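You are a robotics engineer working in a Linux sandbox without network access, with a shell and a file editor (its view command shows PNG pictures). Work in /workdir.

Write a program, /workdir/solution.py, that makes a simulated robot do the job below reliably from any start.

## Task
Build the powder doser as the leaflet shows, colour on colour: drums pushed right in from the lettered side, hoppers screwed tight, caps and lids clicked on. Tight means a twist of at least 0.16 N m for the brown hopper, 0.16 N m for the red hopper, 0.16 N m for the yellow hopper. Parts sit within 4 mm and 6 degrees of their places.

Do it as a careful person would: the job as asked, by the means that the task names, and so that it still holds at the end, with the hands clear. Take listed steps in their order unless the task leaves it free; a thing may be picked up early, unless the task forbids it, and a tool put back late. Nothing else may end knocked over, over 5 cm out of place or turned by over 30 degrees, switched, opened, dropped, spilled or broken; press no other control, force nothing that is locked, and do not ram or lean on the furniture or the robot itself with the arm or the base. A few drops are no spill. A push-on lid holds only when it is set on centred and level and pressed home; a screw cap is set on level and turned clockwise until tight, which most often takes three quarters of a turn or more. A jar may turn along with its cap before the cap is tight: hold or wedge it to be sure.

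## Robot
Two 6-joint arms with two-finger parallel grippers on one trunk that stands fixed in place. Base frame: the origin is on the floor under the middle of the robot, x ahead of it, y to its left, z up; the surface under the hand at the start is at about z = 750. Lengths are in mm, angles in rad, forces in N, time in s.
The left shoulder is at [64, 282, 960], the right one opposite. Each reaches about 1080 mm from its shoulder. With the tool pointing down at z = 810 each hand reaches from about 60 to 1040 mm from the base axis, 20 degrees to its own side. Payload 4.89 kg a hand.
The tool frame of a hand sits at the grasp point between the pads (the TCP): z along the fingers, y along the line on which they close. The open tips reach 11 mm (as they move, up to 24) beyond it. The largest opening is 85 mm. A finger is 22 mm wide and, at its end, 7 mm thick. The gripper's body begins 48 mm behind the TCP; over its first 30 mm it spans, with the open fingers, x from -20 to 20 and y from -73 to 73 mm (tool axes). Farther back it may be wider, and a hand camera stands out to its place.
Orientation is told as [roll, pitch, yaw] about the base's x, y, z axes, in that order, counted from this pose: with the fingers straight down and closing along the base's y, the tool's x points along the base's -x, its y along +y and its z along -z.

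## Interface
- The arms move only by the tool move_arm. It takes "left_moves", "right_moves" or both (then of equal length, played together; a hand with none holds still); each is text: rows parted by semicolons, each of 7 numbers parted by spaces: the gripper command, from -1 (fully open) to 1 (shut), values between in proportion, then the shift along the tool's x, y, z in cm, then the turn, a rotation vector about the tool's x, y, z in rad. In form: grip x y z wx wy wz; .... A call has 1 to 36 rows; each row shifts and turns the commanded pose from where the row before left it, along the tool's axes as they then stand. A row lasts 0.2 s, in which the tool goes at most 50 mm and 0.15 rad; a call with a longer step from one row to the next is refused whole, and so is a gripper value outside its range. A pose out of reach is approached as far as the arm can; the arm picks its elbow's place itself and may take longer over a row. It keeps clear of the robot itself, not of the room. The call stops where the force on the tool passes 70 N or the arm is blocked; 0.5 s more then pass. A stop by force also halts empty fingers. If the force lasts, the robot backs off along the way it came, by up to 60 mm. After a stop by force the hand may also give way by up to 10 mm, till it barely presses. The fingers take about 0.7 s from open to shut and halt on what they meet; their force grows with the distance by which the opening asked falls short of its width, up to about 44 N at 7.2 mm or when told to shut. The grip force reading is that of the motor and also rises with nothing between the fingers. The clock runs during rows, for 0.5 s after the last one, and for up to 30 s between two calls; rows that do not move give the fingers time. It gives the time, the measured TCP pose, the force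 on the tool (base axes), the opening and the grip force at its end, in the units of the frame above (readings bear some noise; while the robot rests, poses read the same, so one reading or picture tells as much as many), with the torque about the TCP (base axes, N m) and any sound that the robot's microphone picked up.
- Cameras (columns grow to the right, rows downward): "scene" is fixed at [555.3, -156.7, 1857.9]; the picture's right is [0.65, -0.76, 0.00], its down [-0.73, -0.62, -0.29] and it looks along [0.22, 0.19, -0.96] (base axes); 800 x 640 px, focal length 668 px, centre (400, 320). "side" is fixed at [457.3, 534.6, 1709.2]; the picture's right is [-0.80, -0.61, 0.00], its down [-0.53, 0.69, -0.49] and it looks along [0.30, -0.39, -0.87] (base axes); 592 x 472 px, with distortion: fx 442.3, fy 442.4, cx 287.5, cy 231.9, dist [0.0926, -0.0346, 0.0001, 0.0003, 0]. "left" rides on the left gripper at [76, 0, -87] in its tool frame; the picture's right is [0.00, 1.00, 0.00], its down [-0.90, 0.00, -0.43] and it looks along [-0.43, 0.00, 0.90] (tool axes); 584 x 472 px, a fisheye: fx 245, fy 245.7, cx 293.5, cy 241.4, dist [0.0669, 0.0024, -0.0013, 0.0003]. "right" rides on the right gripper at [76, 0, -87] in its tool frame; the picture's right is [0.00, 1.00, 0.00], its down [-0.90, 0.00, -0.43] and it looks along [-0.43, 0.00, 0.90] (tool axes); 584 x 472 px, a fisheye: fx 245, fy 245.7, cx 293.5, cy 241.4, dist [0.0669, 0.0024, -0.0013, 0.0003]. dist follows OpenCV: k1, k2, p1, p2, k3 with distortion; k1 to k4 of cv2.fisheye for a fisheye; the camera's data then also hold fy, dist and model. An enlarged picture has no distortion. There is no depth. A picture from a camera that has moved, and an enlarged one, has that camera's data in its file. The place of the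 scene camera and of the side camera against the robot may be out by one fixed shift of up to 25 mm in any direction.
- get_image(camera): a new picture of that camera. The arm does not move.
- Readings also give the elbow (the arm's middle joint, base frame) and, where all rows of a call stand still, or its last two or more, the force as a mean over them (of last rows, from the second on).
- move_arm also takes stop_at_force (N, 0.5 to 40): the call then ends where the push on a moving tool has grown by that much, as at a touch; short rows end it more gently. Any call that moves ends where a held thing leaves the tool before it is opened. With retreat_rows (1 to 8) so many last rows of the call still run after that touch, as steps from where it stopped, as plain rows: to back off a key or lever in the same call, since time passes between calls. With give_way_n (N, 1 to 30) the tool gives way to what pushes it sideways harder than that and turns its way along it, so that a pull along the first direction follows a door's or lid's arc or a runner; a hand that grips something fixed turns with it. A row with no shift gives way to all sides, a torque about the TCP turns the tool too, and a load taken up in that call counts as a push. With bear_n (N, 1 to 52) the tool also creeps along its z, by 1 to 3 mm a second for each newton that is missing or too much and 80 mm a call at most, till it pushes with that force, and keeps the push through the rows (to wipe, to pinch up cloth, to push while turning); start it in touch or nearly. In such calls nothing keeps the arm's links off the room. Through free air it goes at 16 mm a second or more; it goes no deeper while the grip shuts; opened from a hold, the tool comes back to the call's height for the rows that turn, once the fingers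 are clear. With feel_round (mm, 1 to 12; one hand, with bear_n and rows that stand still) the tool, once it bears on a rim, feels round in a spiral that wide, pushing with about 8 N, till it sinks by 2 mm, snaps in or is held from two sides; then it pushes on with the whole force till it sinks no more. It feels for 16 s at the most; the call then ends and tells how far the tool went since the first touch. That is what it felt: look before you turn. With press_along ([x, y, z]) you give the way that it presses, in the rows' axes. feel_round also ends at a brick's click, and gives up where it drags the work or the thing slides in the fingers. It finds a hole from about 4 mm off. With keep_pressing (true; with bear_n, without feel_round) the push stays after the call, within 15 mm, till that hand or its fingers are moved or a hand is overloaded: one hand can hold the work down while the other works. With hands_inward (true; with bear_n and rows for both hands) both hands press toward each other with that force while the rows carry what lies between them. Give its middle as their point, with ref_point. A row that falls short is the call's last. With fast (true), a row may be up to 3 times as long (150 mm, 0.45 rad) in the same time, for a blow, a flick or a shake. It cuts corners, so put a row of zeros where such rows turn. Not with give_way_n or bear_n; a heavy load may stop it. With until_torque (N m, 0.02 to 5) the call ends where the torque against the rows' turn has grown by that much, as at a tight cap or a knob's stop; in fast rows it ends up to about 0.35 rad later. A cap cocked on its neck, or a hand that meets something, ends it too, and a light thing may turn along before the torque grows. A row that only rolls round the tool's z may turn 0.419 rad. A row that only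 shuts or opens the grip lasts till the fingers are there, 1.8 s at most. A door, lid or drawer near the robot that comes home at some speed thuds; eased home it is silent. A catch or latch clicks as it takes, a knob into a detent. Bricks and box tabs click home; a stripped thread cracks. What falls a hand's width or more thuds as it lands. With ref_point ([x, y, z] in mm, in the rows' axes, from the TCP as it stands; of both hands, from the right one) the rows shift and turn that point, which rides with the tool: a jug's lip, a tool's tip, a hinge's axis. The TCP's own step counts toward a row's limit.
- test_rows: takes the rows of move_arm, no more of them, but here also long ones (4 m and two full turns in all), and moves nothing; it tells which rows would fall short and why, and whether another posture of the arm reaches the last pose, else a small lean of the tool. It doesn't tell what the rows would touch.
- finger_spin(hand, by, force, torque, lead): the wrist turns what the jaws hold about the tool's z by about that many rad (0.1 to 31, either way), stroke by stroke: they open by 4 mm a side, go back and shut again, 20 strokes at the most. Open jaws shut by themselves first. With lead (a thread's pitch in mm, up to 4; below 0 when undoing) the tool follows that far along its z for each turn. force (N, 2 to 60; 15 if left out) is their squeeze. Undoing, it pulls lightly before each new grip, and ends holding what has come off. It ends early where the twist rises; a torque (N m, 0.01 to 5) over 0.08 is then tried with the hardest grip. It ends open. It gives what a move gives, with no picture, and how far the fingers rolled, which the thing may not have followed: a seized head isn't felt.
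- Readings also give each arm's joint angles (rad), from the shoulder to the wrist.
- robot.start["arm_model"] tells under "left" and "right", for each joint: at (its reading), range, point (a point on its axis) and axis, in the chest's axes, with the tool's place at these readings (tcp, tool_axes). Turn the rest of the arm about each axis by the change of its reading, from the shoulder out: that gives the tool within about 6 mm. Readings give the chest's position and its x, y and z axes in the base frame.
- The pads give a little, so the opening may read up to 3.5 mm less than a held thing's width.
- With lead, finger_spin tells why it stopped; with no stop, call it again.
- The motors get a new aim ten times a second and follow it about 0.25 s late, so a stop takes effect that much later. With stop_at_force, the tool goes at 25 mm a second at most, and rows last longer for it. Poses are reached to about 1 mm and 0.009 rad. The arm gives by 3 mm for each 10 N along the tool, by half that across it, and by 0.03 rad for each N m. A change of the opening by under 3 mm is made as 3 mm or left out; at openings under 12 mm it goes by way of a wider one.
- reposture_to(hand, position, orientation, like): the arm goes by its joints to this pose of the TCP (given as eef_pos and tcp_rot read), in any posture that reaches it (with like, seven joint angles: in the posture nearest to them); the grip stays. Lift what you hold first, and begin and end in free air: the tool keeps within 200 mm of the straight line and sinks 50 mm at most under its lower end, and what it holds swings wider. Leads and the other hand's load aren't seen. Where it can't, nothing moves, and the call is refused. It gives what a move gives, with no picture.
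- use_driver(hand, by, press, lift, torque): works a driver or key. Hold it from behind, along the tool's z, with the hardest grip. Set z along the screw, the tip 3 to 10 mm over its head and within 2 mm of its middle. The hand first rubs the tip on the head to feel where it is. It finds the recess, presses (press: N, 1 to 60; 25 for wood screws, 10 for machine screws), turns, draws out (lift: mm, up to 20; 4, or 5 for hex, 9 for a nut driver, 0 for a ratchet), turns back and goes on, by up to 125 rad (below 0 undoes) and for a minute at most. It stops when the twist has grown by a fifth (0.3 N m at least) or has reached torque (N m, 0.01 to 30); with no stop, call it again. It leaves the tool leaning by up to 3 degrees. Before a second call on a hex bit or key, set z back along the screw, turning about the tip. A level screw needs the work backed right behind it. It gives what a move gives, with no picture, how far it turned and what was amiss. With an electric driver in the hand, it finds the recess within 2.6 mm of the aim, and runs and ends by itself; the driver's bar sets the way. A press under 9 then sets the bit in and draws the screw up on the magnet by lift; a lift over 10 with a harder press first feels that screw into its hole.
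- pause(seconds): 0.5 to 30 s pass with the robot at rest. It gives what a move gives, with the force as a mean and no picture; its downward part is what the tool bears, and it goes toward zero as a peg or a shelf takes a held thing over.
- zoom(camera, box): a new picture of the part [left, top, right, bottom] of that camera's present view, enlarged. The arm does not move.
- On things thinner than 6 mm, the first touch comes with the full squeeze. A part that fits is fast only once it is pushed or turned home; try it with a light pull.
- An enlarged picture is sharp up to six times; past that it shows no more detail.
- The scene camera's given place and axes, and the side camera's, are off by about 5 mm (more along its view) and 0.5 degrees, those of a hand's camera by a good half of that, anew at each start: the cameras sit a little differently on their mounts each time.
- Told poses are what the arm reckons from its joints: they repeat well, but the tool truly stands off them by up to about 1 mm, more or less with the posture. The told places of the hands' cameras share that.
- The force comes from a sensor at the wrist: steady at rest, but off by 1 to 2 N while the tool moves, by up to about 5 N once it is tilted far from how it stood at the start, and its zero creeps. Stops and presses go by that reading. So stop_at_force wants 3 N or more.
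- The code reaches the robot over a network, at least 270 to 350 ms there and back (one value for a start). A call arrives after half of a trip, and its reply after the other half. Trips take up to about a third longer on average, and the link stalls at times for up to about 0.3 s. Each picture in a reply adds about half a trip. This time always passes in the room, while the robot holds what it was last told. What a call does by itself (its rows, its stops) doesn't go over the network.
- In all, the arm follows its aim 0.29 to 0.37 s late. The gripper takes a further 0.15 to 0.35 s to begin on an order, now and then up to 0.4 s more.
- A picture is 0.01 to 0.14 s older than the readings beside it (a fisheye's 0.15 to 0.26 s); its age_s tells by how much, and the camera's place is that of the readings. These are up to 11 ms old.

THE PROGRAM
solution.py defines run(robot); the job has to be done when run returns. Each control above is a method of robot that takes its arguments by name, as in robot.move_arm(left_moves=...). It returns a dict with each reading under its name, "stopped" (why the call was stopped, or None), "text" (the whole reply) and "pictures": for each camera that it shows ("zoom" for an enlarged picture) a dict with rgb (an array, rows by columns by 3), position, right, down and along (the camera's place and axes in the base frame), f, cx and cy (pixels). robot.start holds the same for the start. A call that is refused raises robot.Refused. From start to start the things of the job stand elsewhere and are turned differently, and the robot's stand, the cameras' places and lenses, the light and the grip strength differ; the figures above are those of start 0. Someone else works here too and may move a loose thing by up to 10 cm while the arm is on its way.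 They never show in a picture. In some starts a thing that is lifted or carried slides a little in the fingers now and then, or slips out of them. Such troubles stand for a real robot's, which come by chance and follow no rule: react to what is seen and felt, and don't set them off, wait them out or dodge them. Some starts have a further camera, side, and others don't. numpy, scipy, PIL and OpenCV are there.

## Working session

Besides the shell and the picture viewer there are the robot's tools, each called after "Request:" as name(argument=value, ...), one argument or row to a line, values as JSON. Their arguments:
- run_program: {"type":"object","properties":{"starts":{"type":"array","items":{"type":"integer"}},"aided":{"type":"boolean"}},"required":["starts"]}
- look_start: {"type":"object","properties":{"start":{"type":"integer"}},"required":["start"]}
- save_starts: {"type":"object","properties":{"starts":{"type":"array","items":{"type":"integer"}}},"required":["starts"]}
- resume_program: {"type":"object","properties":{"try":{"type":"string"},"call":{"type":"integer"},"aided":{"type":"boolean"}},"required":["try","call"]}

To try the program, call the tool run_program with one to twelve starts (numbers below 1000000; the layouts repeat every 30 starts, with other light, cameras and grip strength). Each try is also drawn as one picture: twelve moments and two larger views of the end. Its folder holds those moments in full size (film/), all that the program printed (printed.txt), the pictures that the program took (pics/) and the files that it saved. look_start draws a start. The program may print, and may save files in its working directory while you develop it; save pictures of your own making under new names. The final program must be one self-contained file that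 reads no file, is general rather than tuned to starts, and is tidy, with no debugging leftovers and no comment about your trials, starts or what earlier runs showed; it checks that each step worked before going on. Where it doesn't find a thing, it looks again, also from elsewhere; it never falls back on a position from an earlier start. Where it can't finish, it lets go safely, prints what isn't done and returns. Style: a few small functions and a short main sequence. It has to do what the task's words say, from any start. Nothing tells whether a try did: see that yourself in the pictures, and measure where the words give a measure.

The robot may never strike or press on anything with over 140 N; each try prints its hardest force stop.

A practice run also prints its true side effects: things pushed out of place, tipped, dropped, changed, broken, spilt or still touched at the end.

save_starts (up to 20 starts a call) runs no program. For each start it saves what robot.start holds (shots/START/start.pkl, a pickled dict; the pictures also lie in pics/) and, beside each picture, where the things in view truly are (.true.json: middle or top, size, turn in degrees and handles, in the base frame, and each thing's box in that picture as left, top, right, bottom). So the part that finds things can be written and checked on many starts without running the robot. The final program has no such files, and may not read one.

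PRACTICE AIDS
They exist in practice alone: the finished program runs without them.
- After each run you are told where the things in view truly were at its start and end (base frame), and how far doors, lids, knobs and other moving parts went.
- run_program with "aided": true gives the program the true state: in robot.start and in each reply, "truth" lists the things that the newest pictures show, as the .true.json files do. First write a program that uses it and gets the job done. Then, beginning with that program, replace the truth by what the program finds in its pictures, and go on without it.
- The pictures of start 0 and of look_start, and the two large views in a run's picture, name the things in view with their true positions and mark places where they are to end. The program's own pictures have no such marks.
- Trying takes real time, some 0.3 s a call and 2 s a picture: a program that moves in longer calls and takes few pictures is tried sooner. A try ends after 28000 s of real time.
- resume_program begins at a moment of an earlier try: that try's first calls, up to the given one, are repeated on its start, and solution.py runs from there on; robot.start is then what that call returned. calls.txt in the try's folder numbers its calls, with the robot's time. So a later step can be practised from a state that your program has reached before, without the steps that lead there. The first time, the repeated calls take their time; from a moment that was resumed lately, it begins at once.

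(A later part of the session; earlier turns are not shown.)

View /tmp/m.png

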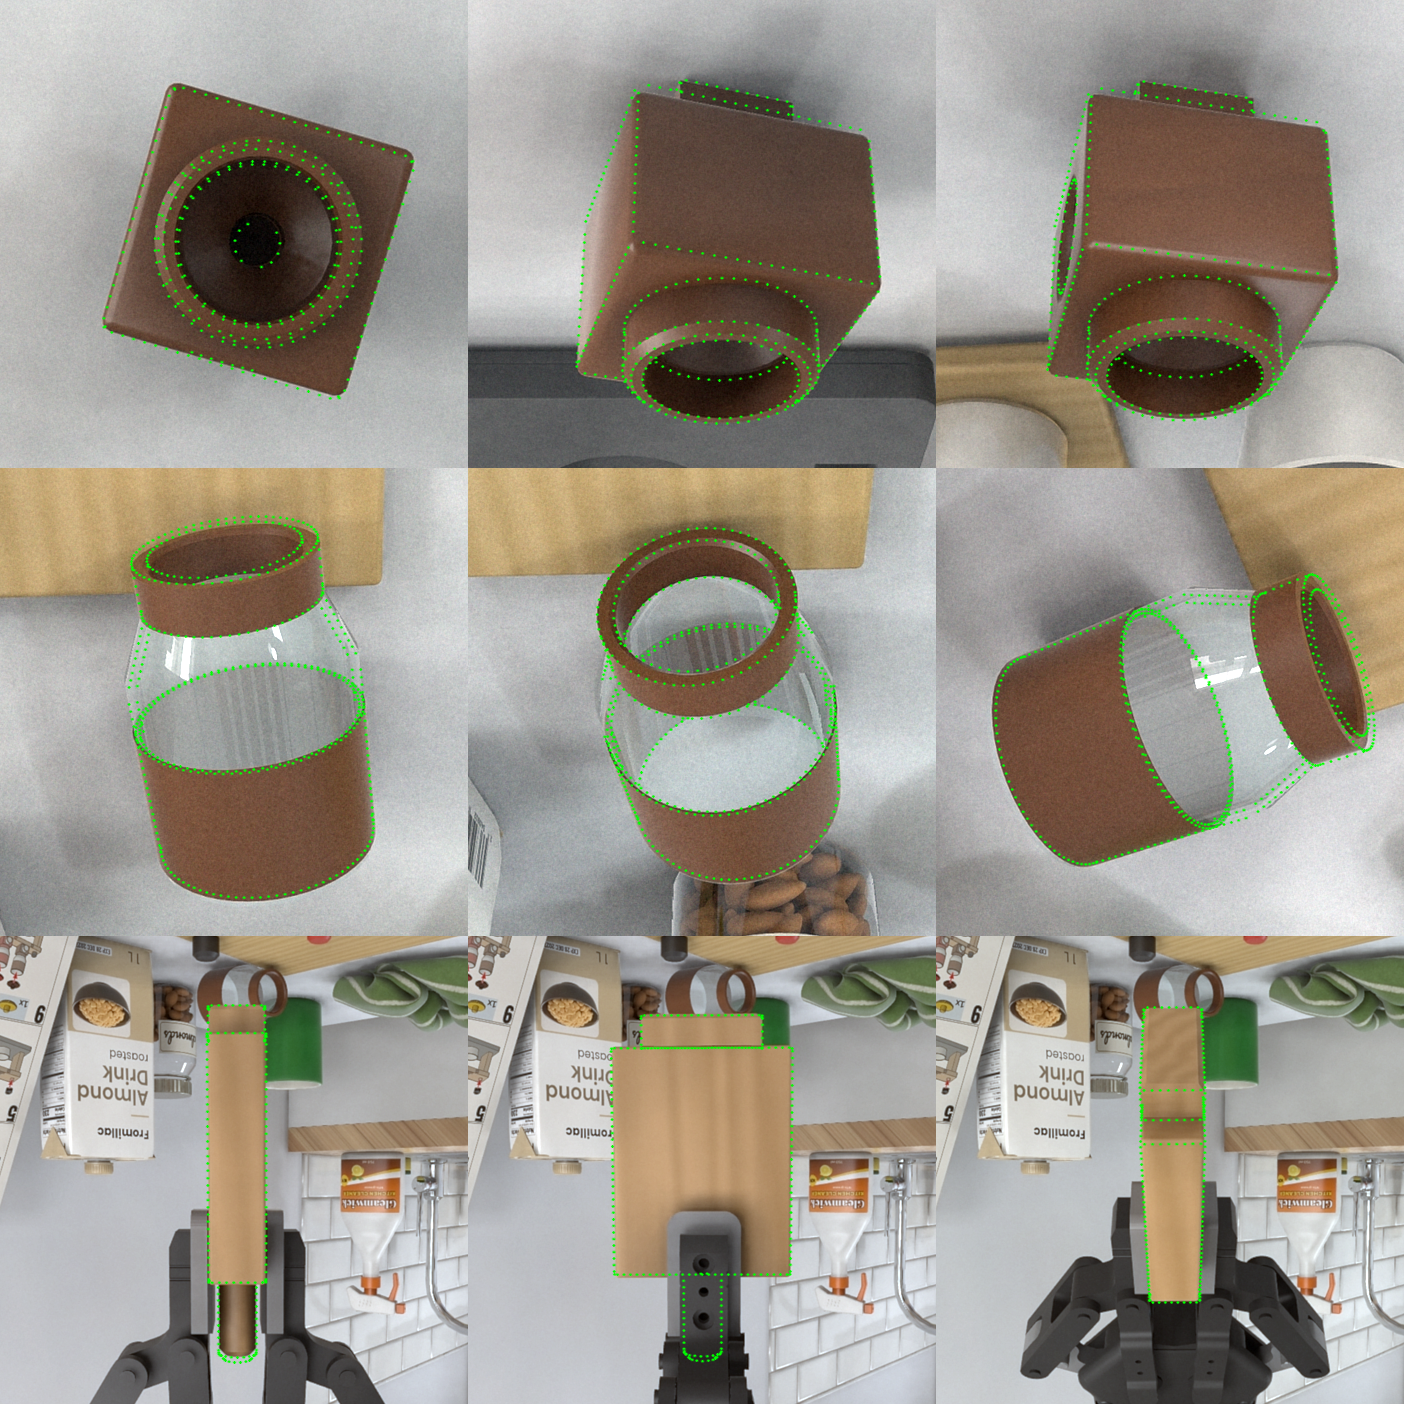

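```bash
cd /workdir && ls -la . dev dev/src runs
```

```text
.:
total 40
drwxr-xr-x  7 agent agent 4096 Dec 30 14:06 .
drwxr-xr-x 22 root  root  4096 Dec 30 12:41 ..
drwxr-xr-x  3 agent agent 4096 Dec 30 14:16 dev
drwxr-xr-x  2 agent agent 4096 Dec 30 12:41 pics
drwxr-xr-x  6 agent agent 4096 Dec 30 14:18 runs
drwxr-xr-x 22 agent agent 4096 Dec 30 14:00 shots
-rw-r--r--  1 agent agent 4540 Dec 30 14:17 solution.py
drwxr-xr-x  3 agent agent 4096 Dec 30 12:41 start0

dev:
total 32
drwxr-xr-x 3 agent agent 4096 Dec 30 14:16 .
drwxr-xr-x 7 agent agent 4096 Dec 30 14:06 ..
-rw-r--r-- 1 agent agent 3087 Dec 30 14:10 base.py
-rw-r--r-- 1 agent agent 6256 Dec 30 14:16 dv.py
-rw-r--r-- 1 agent agent 1714 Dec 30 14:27 models0.py
-rw-r--r-- 1 agent agent  553 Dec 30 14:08 mont.py
drwxr-xr-x 2 agent agent 4096 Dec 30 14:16 src

dev/src:
total 20
drwxr-xr-x 2 agent agent 4096 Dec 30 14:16 .
drwxr-xr-x 3 agent agent 4096 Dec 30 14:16 ..
-rw-r--r-- 1 agent agent 1706 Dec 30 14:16 10_geom.py
-rw-r--r-- 1 agent agent 7186 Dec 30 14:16 20_solids.py

runs:
total 24
drwxr-xr-x 6 agent agent 4096 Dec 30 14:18 .
drwxr-xr-x 7 agent agent 4096 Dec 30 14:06 ..
drwxr-xr-x 4 agent agent 4096 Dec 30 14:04 002_start0
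drwxr-xr-x 4 agent agent 4096 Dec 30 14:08 003_start0
drwxr-xr-x 4 agent agent 4096 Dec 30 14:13 004_start14
drwxr-xr-x 4 agent agent 4096 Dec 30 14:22 005_start14
```

```bash
cd /workdir && cat dev/src/10_geom.py dev/src/20_solids.py dev/models0.py
```

```text
"""Builds the powder doser.

Every part has a solid model.  The hand cameras find the parts by fitting these models to
pictures, a planner picks grasps (setting a part down on the way where it has to be turned),
and each joint is made by feel and then checked by sight.  Lengths in mm, angles in rad.
"""
import cv2
import numpy as np
from scipy import ndimage
from scipy.spatial.transform import Rotation

# ---------------------------------------------------------------- poses

X, Y, Z = np.eye(3)
DOWN = np.diag([-1.0, 1.0, -1.0])
inv = np.linalg.inv
norm = np.linalg.norm


def pose(p=(0, 0, 0), R=None):
    T = np.eye(4)
    T[:3, 3] = p
    if R is not None:
        T[:3, :3] = R
    return T


def shift(x=0.0, y=0.0, z=0.0):
    return pose((x, y, z))


def turn(axis, angle):
    return pose(R=Rotation.from_rotvec(np.multiply(axis, angle)).as_matrix())


def apply(T, points):
    return points @ np.swapaxes(T[..., :3, :3], -1, -2) + (T[:3, 3] if T.ndim == 2 else T[..., None, :3, 3])


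def unit(v):
    return v / np.maximum(norm(v, axis=-1, keepdims=True), 1e-9)


def rotvec(R):
    return Rotation.from_matrix(R[..., :3, :3]).as_rotvec()


def angle_between(a, b):
    return np.arccos(np.clip(np.sum(unit(a) * unit(b), -1), -1, 1))


def heading(v):
    return np.arctan2(v[..., 1], v[..., 0])


def grid(*axes):
    return np.stack(np.meshgrid(*axes, indexing="ij"), -1).reshape(-1, len(axes)).astype(float)


def spaced(low, high, step):
    """Midpoints of equal pieces of an interval, each at most `step` long."""
    n = max(1, int(np.ceil(abs(high - low) / step)))
    return low + (high - low) * (np.arange(n) + 0.5) / n


def around(n):
    return np.arange(n) * 2 * np.pi / n


# ---------------------------------------------------------------- solid models

STEP = 2.0


def line(a, b):
    a, b = np.array(a, float), np.array(b, float)
    t = spaced(0, 1, STEP / norm(b - a))
    return a + t[:, None] * (b - a), np.tile(unit(b - a), (len(t), 1))


def loop(*corners):
    return [line(a, b) for a, b in zip(corners, corners[1:] + corners[:1])]


def circle(r, z, frame=np.eye(4)):
    a = spaced(0, 2 * np.pi, STEP / r)
    points = np.c_[r * np.cos(a), r * np.sin(a), np.full(len(a), z)]
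    return apply(frame, points), np.c_[-np.sin(a), np.cos(a), 0 * a] @ frame[:3, :3].T


class Box:
    """A block centred on x, y; its upright edges may be rounded."""

    def __init__(self, size, z, at=(0, 0), rounded=0.0):
        self.half = np.array([size[0], size[1], z[1] - z[0]]) / 2
        self.mid = np.array([*at, (z[0] + z[1]) / 2])
        self.rounded = rounded

    def inside(self, p):
        d = np.abs(p - self.mid) - self.half
        corner = np.maximum(d[..., :2] + self.rounded, 0)
        return (d.max(-1) <= 0) & (np.sum(corner ** 2, -1) <= self.rounded ** 2)

    def curves(self):
        found = []
        for k in range(2 if self.rounded > 2 else 3):
            along = np.eye(3)[k] * (self.half[k] - self.rounded)
            for signs in grid([-1, 1], [-1, 1]):
                middle = self.half * np.insert(signs, k, 0)
                if k == 2:
                    middle -= np.sign(middle) * 0.3 * self.rounded
                found.append(line(self.mid + middle - along, self.mid + middle + along))
        return found

    def skin(self):
        faces = []
        for k in range(3):
            axes = [[-h, h] if i == k else spaced(-h, h, 2 * STEP) for i, h in enumerate(self.half)]
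            faces.append(grid(*axes) + self.mid)
        return np.vstack(faces)

    def limbs(self, eye):
        return []


class Lathe:
    """A body of revolution, from its closed (radius, height) profile."""

    def __init__(self, profile, frame=np.eye(4), smooth=()):
        self.profile, self.frame, self.smooth = np.array(profile, float), frame, smooth
        self.low = self.profile.min(0) * [0, 1] - [0, 1]
        self.section = np.zeros((np.ceil(self.profile.max(0) - self.low + 1) * 10).astype(int)[::-1], np.uint8)
        cv2.fillPoly(self.section, [np.rint((self.profile - self.low) * 10).astype(np.int32)], 1)
        sides = [(a, b) for a, b in zip(self.profile, np.roll(self.profile, -1, 0)) if a[0] + b[0] > 0]
        self.rings = np.vstack([np.c_[line(a, b)] for a, b in sides])

    def inside(self, p):
        p = apply(inv(self.frame), p)
        rows, columns = self.section.shape
        i = np.clip(np.rint((p[..., 2] - self.low[1]) * 10), 0, rows - 1).astype(int)
        j = np.clip(np.rint(np.hypot(p[..., 0], p[..., 1]) * 10), 0, columns - 1).astype(int)
        return self.section[i, j] > 0

    def curves(self):
        return [circle(r, z, self.frame) for i, (r, z) in enumerate(self.profile) if r > 0 and i not in self.smooth]

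    def skin(self):
        return np.vstack([circle(r, z, self.frame)[0][::2] for r, z in self.rings[::2, :2]])

    def limbs(self, eye):
        """The outline that the curved faces show to an eye at this point."""
        eye = apply(inv(self.frame), eye)
        r, z, dr, dz = self.rings[np.abs(self.rings[:, 3]) > 0.3].T
        cosine = (r - dr / dz * (z - eye[2])) / max(np.hypot(eye[0], eye[1]), 1e-6)
        r, z, dr, dz, cosine = (v[np.abs(cosine) < 0.97] for v in (r, z, dr, dz, cosine))
        found = []
        for side in (-1, 1):
            a = heading(eye) + side * np.arccos(cosine)
            c, s = np.cos(a), np.sin(a)
            out = np.c_[c * dz, s * dz, -dr]
            found.append((apply(self.frame, np.c_[r * c, r * s, z]),
                          *(v @ self.frame[:3, :3].T for v in (np.c_[dr * c, dr * s, dz], out))))
        return found


def rod(r, z, at=(0, 0)):
    return Lathe([(0, z[0]), (r, z[0]), (r, z[1]), (0, z[1])], shift(*at))


class Solid:
    """Bodies with holes cut from them; knows its surface and the edges that a camera sees."""

    CELL = 0.5
    PROBES = unit(grid(*[[-1, -0.3, 0.3, 1]] * 3))

    def __init__(self, bodies, holes=(), marks=(), glass=()):
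        self.bodies, self.holes, self.glass = list(bodies), list(holes), list(glass)
        shapes = self.bodies + self.holes
        skin = np.vstack([s.skin() for s in shapes])
        on, out = self.outward(skin)
        self.skin, self.skin_out = skin[on], out[on]
        curves = [c for s in shapes for c in s.curves()] + list(marks)
        points, tangents = (np.vstack(c) for c in zip(*curves))
        on, out = self.outward(points)
        self.edges = points[on], tangents[on], out[on]
        self.curve_id = np.concatenate([np.full(len(c[0]), i) for i, c in enumerate(curves)])[on]
        self.hull = np.vstack([self.skin, self.edges[0]] + [g.skin() for g in self.glass])
        self.low, self.high = self.hull.min(0) - 1, self.hull.max(0) + 1
        self.middle, self.radius = (self.low + self.high) / 2, norm(self.high - self.low) / 2
        axes = [np.arange(a, b + self.CELL, self.CELL) for a, b in zip(self.low, self.high)]
        self.cells = np.stack([self.inside(grid([x], *axes[1:])).reshape(len(axes[1]), -1) for x in axes[0]])

    def inside(self, p):
        return np.any([b.inside(p) for b in self.bodies], 0) & ~np.any([h.inside(p) for h in self.holes], 0)

    def outward(self, points):
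        """Which points lie on the surface, and the way out from each."""
        free = ~self.inside(points[:, None] + 0.6 * self.PROBES)
        return (free.mean(1) > 0.05) & (free.mean(1) < 0.97), unit(free @ self.PROBES)

    def hides(self, points, eye):
        """Whether the solid stands between each point and the eye."""
        rays = unit(eye - points)
        with np.errstate(divide="ignore", invalid="ignore"):
            ends = np.sort([(self.low - points) / rays, (self.high - points) / rays], 0)
        enter, leave = np.maximum(np.nanmax(ends[0], 1), 0), np.nanmin(ends[1], 1)
        hidden = enter < leave
        if hidden.any():
            t = enter[hidden, None] + np.arange(0, (leave - enter)[hidden].max(), 1.0)
            path = (points[hidden] - self.low)[:, None] + t[..., None] * rays[hidden, None]
            index = np.rint(path / self.CELL).astype(int).transpose(2, 0, 1)
            hidden[hidden] = self.cells.take(np.ravel_multi_index(index, self.cells.shape, mode="clip")).any(1)
        return hidden

    def seen_edges(self, eye, every=1):
        """Points and tangents of the edges and outlines seen from the eye."""
        limbs = [limb for body in self.bodies + self.glass for limb in body.limbs(eye)]
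        points, tangents, out = (np.vstack(v)[::every] for v in zip(self.edges, *limbs))
        seen = ~self.hides(points + 0.7 * out, eye)
        return points[seen], tangents[seen]

    def seen_skin(self, eye, count):
        facing = np.flatnonzero(np.sum(unit(eye - self.skin) * self.skin_out, 1) > 0.3)
        facing = facing[::max(1, len(facing) // count)]
        return self.skin[facing][~self.hides(self.skin[facing] + 0.7 * self.skin_out[facing], eye)]


def plinth_model():
    return Solid([Box((110,330),(0,16),rounded=10)],[rod(23.4,(6,16),(0,y)) for y in (-85,0,85)]+[Box((36.8,16.8),(4,16),(0,y)) for y in (-145,145)])
def bridge_model():
    labels=[c for y in (-85,0,85) for c in loop((-25.8,y-18,16),(-15.8,y-18,16),(-15.8,y+18,16),(-25.8,y+18,16))]
    return Solid([Box((56,324),(0,16),rounded=5)],[Box((22.8,22.8),(0,16),(0,y)) for y in (-85,0,85)]+[rod(6.5,(0,16),(0,y)) for y in (-145,145)],labels)
def upright_model():
    return Solid([Box((54,16),(0,68)),Box((36,16),(-9.5,0)),Lathe([(0,68),(6,68),(6,94),(4.2,96),(0,96)])])
def cup_model():
    return Solid([Lathe([(0,0),(20.5,0),(22.3,1.5),(22.3,12),(26.7,36),(24.5,36),(20,12),(18,3),(0,3)],smooth=(3,6))])
def housing_model():
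    return Solid([Box((43.4,43.4),(0.3,33.7),rounded=1),Box((22,22),(-13,1)),Lathe([(0,33),(17,33),(17,34),(17,42.5),(15.5,44),(0,44)])],
      [Lathe([(0,44),(13.5,44),(13.5,36),(4,27),(4,20),(0,20)]),Lathe([(0,-21.7),(10.4,-21.7),(10.4,16),(0,16)],shift(z=17)@turn(Y,np.pi/2))])
def drum_model():
    F=turn(Y,np.pi/2)
    return Solid([Lathe([(0,-16),(11.5,-16),(13,-14.2),(13,0),(10,0),(10,35),(8.3,36.7),(0,36.7)],F)],[Box((12,10),(2,11),(21.8,0))],loop((15.8,-5,8.66),(27.8,-5,8.66),(27.8,5,8.66),(15.8,5,8.66))[::2])
def hopper_model():
    return Solid([Lathe([(17.5,0),(21,0),(21,12),(17.5,12)]),Lathe([(27,42),(28,42),(28,77),(27,77)])],glass=[Lathe([(20,12),(28,32),(28,42),(26,42),(26,32),(18,12)])])
def lid_model():
    return Solid([Lathe([(0,-6),(22,-6),(24,-4),(24,0),(28.8,0),(28.8,3.5),(27.5,4.8),(8.8,4.8),(8.8,18.3),(7.2,20),(0,20)])])
def cap_model():
    return Solid([Lathe([(7.3,0),(11.2,0),(11.2,14.3),(8.5,17),(0,17),(0,13),(6,13),(6,1.3)])])
```

```bash
cd /workdir && cat dev/base.py dev/dv.py; cat solution.py | tail -60
```

```text
import numpy as np, time, pickle
from scipy.spatial.transform import Rotation as Rot
DOWN=np.diag([-1.,1.,-1.])
def pose(p,R=np.eye(3)):
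    T=np.eye(4);T[:3,:3]=R;T[:3,3]=p;return T
def rv(v): return Rot.from_rotvec(v).as_matrix()
def tool(p,yaw=0,tilt=0,roll=0):
    return pose(p,Rot.from_euler('xyz',[roll,-tilt,yaw]).as_matrix()@DOWN)
class Arm:
    def __init__(s,robot,side):
        s.r=robot;s.side=side;s.read(robot.start);s.grip=-1;s.cmd=s.T.copy()
    def read(s,rep):
        s.rep=rep;k=s.side
        s.T=pose(rep[k+'_eef_pos'],Rot.from_euler('xyz',rep[k+'_tcp_rot']).as_matrix()@DOWN)
        s.F=np.array(rep[k+'_wrist_force']);s.M=np.array(rep[k+'_wrist_torque']);s.gap=rep[k+'_finger_gap'];s.q=rep[k+'_joint angles']
    def rows(s,goals,step=40,turn=0.13):
        out=[];cur=s.cmd
        for G in goals:
            d=G[:3,3]-cur[:3,3];w=Rot.from_matrix(cur[:3,:3].T@G[:3,:3]).as_rotvec()
            n=max(1,int(np.ceil(max(np.linalg.norm(d)/step,np.linalg.norm(w)/turn))))
            R=cur[:3,:3]
            for i in range(n):
                out.append([s.grip,*(R.T@d/n/10),*(w/n)]);R=R@rv(w/n)
            cur=G
        return out
    def send(s,rows,**kw):
        for i in range(0,len(rows),36):
            t=time.time()
            rep=s.r.move_arm(**{s.side+'_moves':';'.join(' '.join(f'{v:.5f}' for v in r) for r in rows[i:i+36])},**kw)
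            s.read(rep)
            print(s.side,len(rows[i:i+36]),'rows',kw,'real %.1f'%(time.time()-t),'t',rep['time_s'],s.T[:3,3],rep[s.side+'_tcp_rot'],'F',s.F,'M',s.M,'gap',s.gap,rep[s.side+'_finger_force'],rep['stopped'])
            if rep['stopped']: break
        return rep
    def go(s,*goals,step=40,turn=0.13,**kw):
        rep=s.send(s.rows(goals,step,turn),**kw)
        s.cmd=s.T.copy() if rep['stopped'] else goals[-1].copy()
        return rep
    def jaw(s,mm,n=1):
        s.grip=float(np.clip(1-2*mm/85,-1,1))
        return s.send([[s.grip,0,0,0,0,0,0]]*n)
def campose(p): return pose(p['position'],np.c_[p['right'],p['down'],p['along']])
def fisheye(pic,P):
    th=np.arctan2(np.hypot(P[...,0],P[...,1]),P[...,2]);k=pic['dist']
    r=th*(1+k[0]*th**2+k[1]*th**4+k[2]*th**6+k[3]*th**8)/np.maximum(np.hypot(P[...,0],P[...,1]),1e-9)
    return np.stack([pic['cx']+pic['f']*r*P[...,0],pic['cy']+pic['fy']*r*P[...,1]],-1)
def zoom_on(arm,p,size):
    pic=arm.r.start['pictures'][arm.side]
    T0=pose(arm.r.start[arm.side+'_eef_pos'],Rot.from_euler('xyz',arm.r.start[arm.side+'_tcp_rot']).as_matrix()@DOWN)
    C=arm.T@np.linalg.inv(T0)@campose(pic)
    P=C[:3,:3].T@(np.array(p)-C[:3,3]);u,v=fisheye(pic,P);h=245*size/np.linalg.norm(P)
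    box=[int(max(u-h*1.24,0)),int(max(v-h,0)),int(min(u+h*1.24,584)),int(min(v+h,472))]
    z=arm.r.zoom(camera=arm.side,box=box)['pictures']['zoom']
    print('zoom',box,z['f'],z['cx'],z['cy'],'target at',np.round(z['f']*P[:2]/P[2]+[z['cx'],z['cy']]))
    return z
def view_pose(p,dist,yaw,tilt,off=.35):
    T=tool([0,0,0],yaw,tilt)
    ray=np.array([-np.sin(off),0,np.cos(off)])
    T[:3,3]=np.array(p)-T[:3,:3]@(np.array([77,0,-87])+ray*dist)
    return T
import glob,json,os,sys,time,pickle
for f in sorted(glob.glob('/workdir/dev/src/[12]0*.py')): exec(open(f).read())
def loadpic(path):
    j=json.load(open(path.replace('.png','.json')));j['rgb']=cv2.imread(path)[...,::-1].copy();return j
class V:
    def __init__(s,path,mount=np.eye(4)):
        p=loadpic(path);s.path=path
        s.C0=pose(p['position'],Rotation.from_matrix(np.c_[p['right'],p['down'],p['along']]).as_matrix());s.C=s.C0@mount;s.f=p['f'];s.c=np.array([p['cx'],p['cy']])-.5
        s.rgb=p['rgb'];s.im=cv2.GaussianBlur(s.rgb.astype(np.float32),(0,0),.9)
    def project(s,P):
        q=apply(inv(s.C),P);return s.f*q[...,:2]/q[...,2:]+s.c
def measure(v,P,Tn,w):
    uv=v.project(P);t=unit(v.project(P+.1*Tn)-uv);n=t[:,::-1]*[1,-1]
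    s=np.arange(-w-1,w+1.01,.5)
    pts=uv[:,None,None]+s[None,:,None,None]*n[:,None,None]+np.array([-2,0,2])[None,None,:,None]*t[:,None,None]
    m=pts.reshape(len(P),-1,2).astype(np.float32)
    I=cv2.remap(v.im,m[...,0],m[...,1],cv2.INTER_LINEAR,borderMode=cv2.BORDER_REPLICATE).reshape(len(P),len(s),3,3).mean(2)
    g=norm(I[:,2:]-I[:,:-2],axis=-1);rel=g/(I[:,1:-1].mean(-1)+25);s=s[1:-1]
    pk=np.zeros_like(g,bool);pk[:,1:-1]=(g[:,1:-1]>g[:,:-2])&(g[:,1:-1]>=g[:,2:])
    st=rel**2/(rel**2+.04**2)
    sc=pk*st*np.exp(-.5*(s/(w*.6))**2);k=sc.argmax(1).clip(1,len(s)-2);i=np.arange(len(P))
    a,b,c=g[i,k-1],g[i,k],g[i,k+1]
    off=s[k]+.25*np.clip((a-c)/np.minimum(a-2*b+c,-1e-6),-2,2)
    H,W=v.im.shape[:2]
    ok=(uv>3).all(1)&(uv[:,0]<W-4)&(uv[:,1]<H-4)
    return uv,n,off,st[i,k]*pk[i,k]*ok
def dpose(T,d): return T@pose(d[:3],Rotation.from_rotvec(d[3:]/30).as_matrix())
def fit(M,T,views,ws=(3,2,1.2,.8,.5,.5),damp=np.ones(6)*.02):
    for wmm in ws:
      for it in range(2):
        A=[];b=[]
        for v in views:
            p,t=M.seen_edges(apply(inv(T),v.C[:3,3]));P=apply(T,p)
            px=v.f/norm(apply(T,M.middle)-v.C[:3,3]);w=max(2,np.ceil(wmm*px))
            uv,n,off,st=measure(v,P,t@T[:3,:3].T,w)
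            J=np.stack([np.sum((v.project(apply(dpose(T,e*.01),p))-uv)*n,1)/.01 for e in np.eye(6)],1)
            wt=np.sqrt(st/(1+(off/(w*.4))**2))/px
            A.append(J*wt[:,None]);b.append(off*wt)
        A=np.vstack(A);b=np.concatenate(b)
        T=dpose(T,np.linalg.solve(A.T@A+np.diag(damp*50),A.T@b))
    return T
def overlay(items,views,out='/tmp/m.png',cols=3,scale=1,crop=None):
    ims=[]
    for v in views:
        g=v.rgb.astype(np.float32);g=np.clip(g/np.percentile(g,90,axis=(0,1))*210,0,255).astype(np.uint8)
        im=cv2.resize(g,None,fx=scale,fy=scale,interpolation=cv2.INTER_CUBIC)
        for M,T in items:
            p,t=M.seen_edges(apply(inv(T),v.C[:3,3]))
            for u in (v.project(apply(T,p))+.5)*scale-.5:
                if np.abs(u).max()<5000: cv2.circle(im,tuple(np.rint(u*8).astype(int)),6,(0,255,0),-1,cv2.LINE_AA,3)
        if crop: h=im.shape[0];c=int(h*crop);im=im[c:h-c,c:h-c]
        ims.append(im)
    while len(ims)%cols: ims.append(ims[0]*0)
    cv2.imwrite(out,np.vstack([np.hstack(ims[i:i+cols]) for i in range(0,len(ims),cols)])[...,::-1])
def curve_report(M,T,views,wmm=1.0):
    """per curve: best offset (radial/z for circles, two axes for lines)"""
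    p0,t0,o0=M.edges
    for cid in np.unique(M.curve_id):
        m=M.curve_id==cid;p,t,o=p0[m],t0[m],o0[m]
        straight=np.abs(t@t[0]).min()>.999
        if straight:
            k=np.abs(t[0]).argmax();dirs=[np.tile(np.eye(3)[j],(len(p),1)) for j in range(3) if j!=k];lab='line %s at %s'%('xyz'[k],np.round(p.mean(0),1))
        else:
            ax=unit(np.cross(t[0],t[len(t)//4]));rad=np.cross(t,ax);ax=ax*np.sign(ax[np.abs(ax).argmax()])
            c=np.linalg.lstsq(np.r_[t,[ax]],np.r_[np.sum(t*p,1),p[0]@ax],rcond=None)[0]
            dirs=[rad,np.tile(ax,(len(p),1))];lab='circ r=%.1f at %s'%(norm(p[0]-c),np.round(c,1))
        d=np.zeros(2);cnt=0
        for w_ in (wmm,wmm,wmm*.6,wmm*.4):
            A=[];b=[];S=[]
            for v in views:
                seen=~M.hides(p+.7*o,apply(inv(T),v.C[:3,3]))
                if seen.sum()<3: continue
                q=(p+d[0]*dirs[0]+d[1]*dirs[1])[seen];px=v.f/norm(apply(T,M.middle)-v.C[:3,3]);w=max(2,np.ceil(w_*px))
                uv,n,off,st=measure(v,apply(T,q),t[seen]@T[:3,:3].T,w)
                J=np.stack([np.sum((v.project(apply(T,q+.01*D[seen]))-uv)*n,1)/.01 for D in dirs],1)
                wt=np.sqrt(st/(1+(off/(w*.4))**2))/px;A.append(J*wt[:,None]);b.append(off*wt);S.append(st)
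            if not A: break
            A=np.vstack(A);b=np.concatenate(b);H=A.T@A+np.eye(2)*.05;d=d+np.linalg.solve(H,A.T@b);cnt=len(b)
        if cnt and np.concatenate(S).mean()>.15: print('  %-40s d=%s sd=%s n=%d st=%.2f'%(lab,np.round(d,2),np.round(.2*np.sqrt(np.diag(inv(H))),2),cnt,np.concatenate(S).mean()))
def bundle(items,mount,ws=(3,2,1.2,.8,.5,.5,.3)):
    """items: [M,T,views]; one camera mount for all"""
    n=len(items)
    for wmm in ws:
      for it in range(2):
        A=[];b=[]
        for k,(M,T,views) in enumerate(items):
          for v in views:
            v.C=v.C0@mount
            p,t=M.seen_edges(apply(inv(T),v.C[:3,3]));P=apply(T,p)
            px=v.f/norm(apply(T,M.middle)-v.C[:3,3]);w=max(2,np.ceil(wmm*px))
            uv,nn,off,st=measure(v,P,t@T[:3,:3].T,w)
            J=np.zeros((len(p),6*n+6))
            for j,e in enumerate(np.eye(6)):
                J[:,6*k+j]=np.sum((v.project(apply(dpose(T,e*.01),p))-uv)*nn,1)/.01
            for j,e in enumerate(np.eye(6)):
                v.C=v.C0@dpose(mount,e*.01);J[:,6*n+j]=np.sum((v.project(P)-uv)*nn,1)/.01
            v.C=v.C0@mount
            wt=np.sqrt(st/(1+(off/(w*.4))**2)*min(1,300/len(p)))/px
            A.append(J*wt[:,None]);b.append(off*wt)
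        A=np.vstack(A);b=np.concatenate(b);d=np.linalg.solve(A.T@A+np.eye(6*n+6)*.5,A.T@b)
        for k in range(n): items[k][1]=dpose(items[k][1],d[6*k:6*k+6])
        mount=dpose(mount,d[-6:])
      print(wmm,'rms',np.sqrt(np.mean(b**2)).round(3),'mount',mount[:3,3].round(2),rotvec(mount).round(4))
    for M,T,views in items:
        for v in views: v.C=v.C0@mount
    return mount
def show(T): return '%s %s'%(T[:3,3].round(2),np.degrees(Rotation.from_matrix(T[:3,:3]).as_euler('xyz')).round(2))
np.set_printoptions(suppress=True,linewidth=160)
            s.read(rep)
            print(s.side,len(rows[i:i+36]),'rows',kw,'real %.1f'%(time.time()-t),'t',rep['time_s'],s.T[:3,3],rep[s.side+'_tcp_rot'],'F',s.F,'M',s.M,'gap',s.gap,rep[s.side+'_finger_force'],rep['stopped'])
            if rep['stopped']: break
        return rep
    def go(s,*goals,step=40,turn=0.13,**kw):
        rep=s.send(s.rows(goals,step,turn),**kw)
        s.cmd=s.T.copy() if rep['stopped'] else goals[-1].copy()
        return rep
    def jaw(s,mm,n=1):
        s.grip=float(np.clip(1-2*mm/85,-1,1))
        return s.send([[s.grip,0,0,0,0,0,0]]*n)
def campose(p): return pose(p['position'],np.c_[p['right'],p['down'],p['along']])
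def fisheye(pic,P):
    th=np.arctan2(np.hypot(P[...,0],P[...,1]),P[...,2]);k=pic['dist']
    r=th*(1+k[0]*th**2+k[1]*th**4+k[2]*th**6+k[3]*th**8)/np.maximum(np.hypot(P[...,0],P[...,1]),1e-9)
    return np.stack([pic['cx']+pic['f']*r*P[...,0],pic['cy']+pic['fy']*r*P[...,1]],-1)
def zoom_on(arm,p,size):
    pic=arm.r.start['pictures'][arm.side]
    T0=pose(arm.r.start[arm.side+'_eef_pos'],Rot.from_euler('xyz',arm.r.start[arm.side+'_tcp_rot']).as_matrix()@DOWN)
    C=arm.T@np.linalg.inv(T0)@campose(pic)
    P=C[:3,:3].T@(np.array(p)-C[:3,3]);u,v=fisheye(pic,P);h=245*size/np.linalg.norm(P)
    box=[int(max(u-h*1.24,0)),int(max(v-h,0)),int(min(u+h*1.24,584)),int(min(v+h,472))]
    z=arm.r.zoom(camera=arm.side,box=box)['pictures']['zoom']
    print('zoom',box,z['f'],z['cx'],z['cy'],'target at',np.round(z['f']*P[:2]/P[2]+[z['cx'],z['cy']]))
    return z
def view_pose(p,dist,yaw,tilt,off=.35):
    T=tool([0,0,0],yaw,tilt)
    ray=np.array([-np.sin(off),0,np.cos(off)])
    T[:3,3]=np.array(p)-T[:3,:3]@(np.array([77,0,-87])+ray*dist)
    return T
def tip(g): return np.sqrt(57.5**2-(g/2-5.5)**2)-33
def run(robot):
    L=Arm(robot,'left');R=Arm(robot,'right')
    S=np.array([560,60,1000.])
    def shot(p,size,yaw=.9,tilt=1.22,dist=230):
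        R.go(view_pose(p,dist,yaw,tilt));R.go(R.cmd);zoom_on(R,p,size)
    R.go(tool([480,-250,1050]))
    L.go(tool(S+[0,0,0],yaw=0))
    for g in (85,40,0):
        L.jaw(g);robot.zoom(camera='left',box=[150,200,450,440])
    L.jaw(85)
    L.go(tool(S,yaw=.9));shot(S+[0,0,60],110,dist=330)
    L.jaw(30);zoom_on(R,S+[0,0,60],110);zoom_on(R,S+[0,0,0],45)
    L.go(tool(S,yaw=.9-1.57));zoom_on(R,S+[0,0,80],130)
    def show(p,yaw,g0,w,zbot,size,below):
        L.go(tool([p[0],p[1],1000],yaw));L.jaw(g0)
        G=tool([p[0],p[1],p[2]+tip(w)],yaw);L.go(G,step=25);L.jaw(0,2)
        L.go(tool([p[0],p[1],1000],yaw),step=25)
        c=S-[0,0,tip(w)+below]
        L.go(tool(S,yaw=.9));shot(c,size);L.go(tool(S,yaw=.9-1.57));zoom_on(R,c,size)
        T=tool([0,0,0],yaw=.9,tilt=-.8);T[:3,3]=c-T[:3,2]*(tip(w)+below);L.go(T);L.go(T);zoom_on(R,c,size)
        R.go(tool([480,-250,1050]))
        L.go(tool([p[0],p[1],1000],yaw));L.go(G,step=25);L.jaw(g0);L.go(tool([p[0],p[1],1000],yaw))
    R.go(tool([480,-250,1050]))
    d=np.radians
    show([557.3,161,782],d(-16),62,44,750,42,4)
    show([525.5,267.8,772],0,70,52,750,40,3)
    show([833,360.5,768],0,45,22,760,22,0)
    show([719.8,358.3,774],0,45,18,760,40,2)
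    show([818,269,820],d(2),40,16,760,68,10)
```

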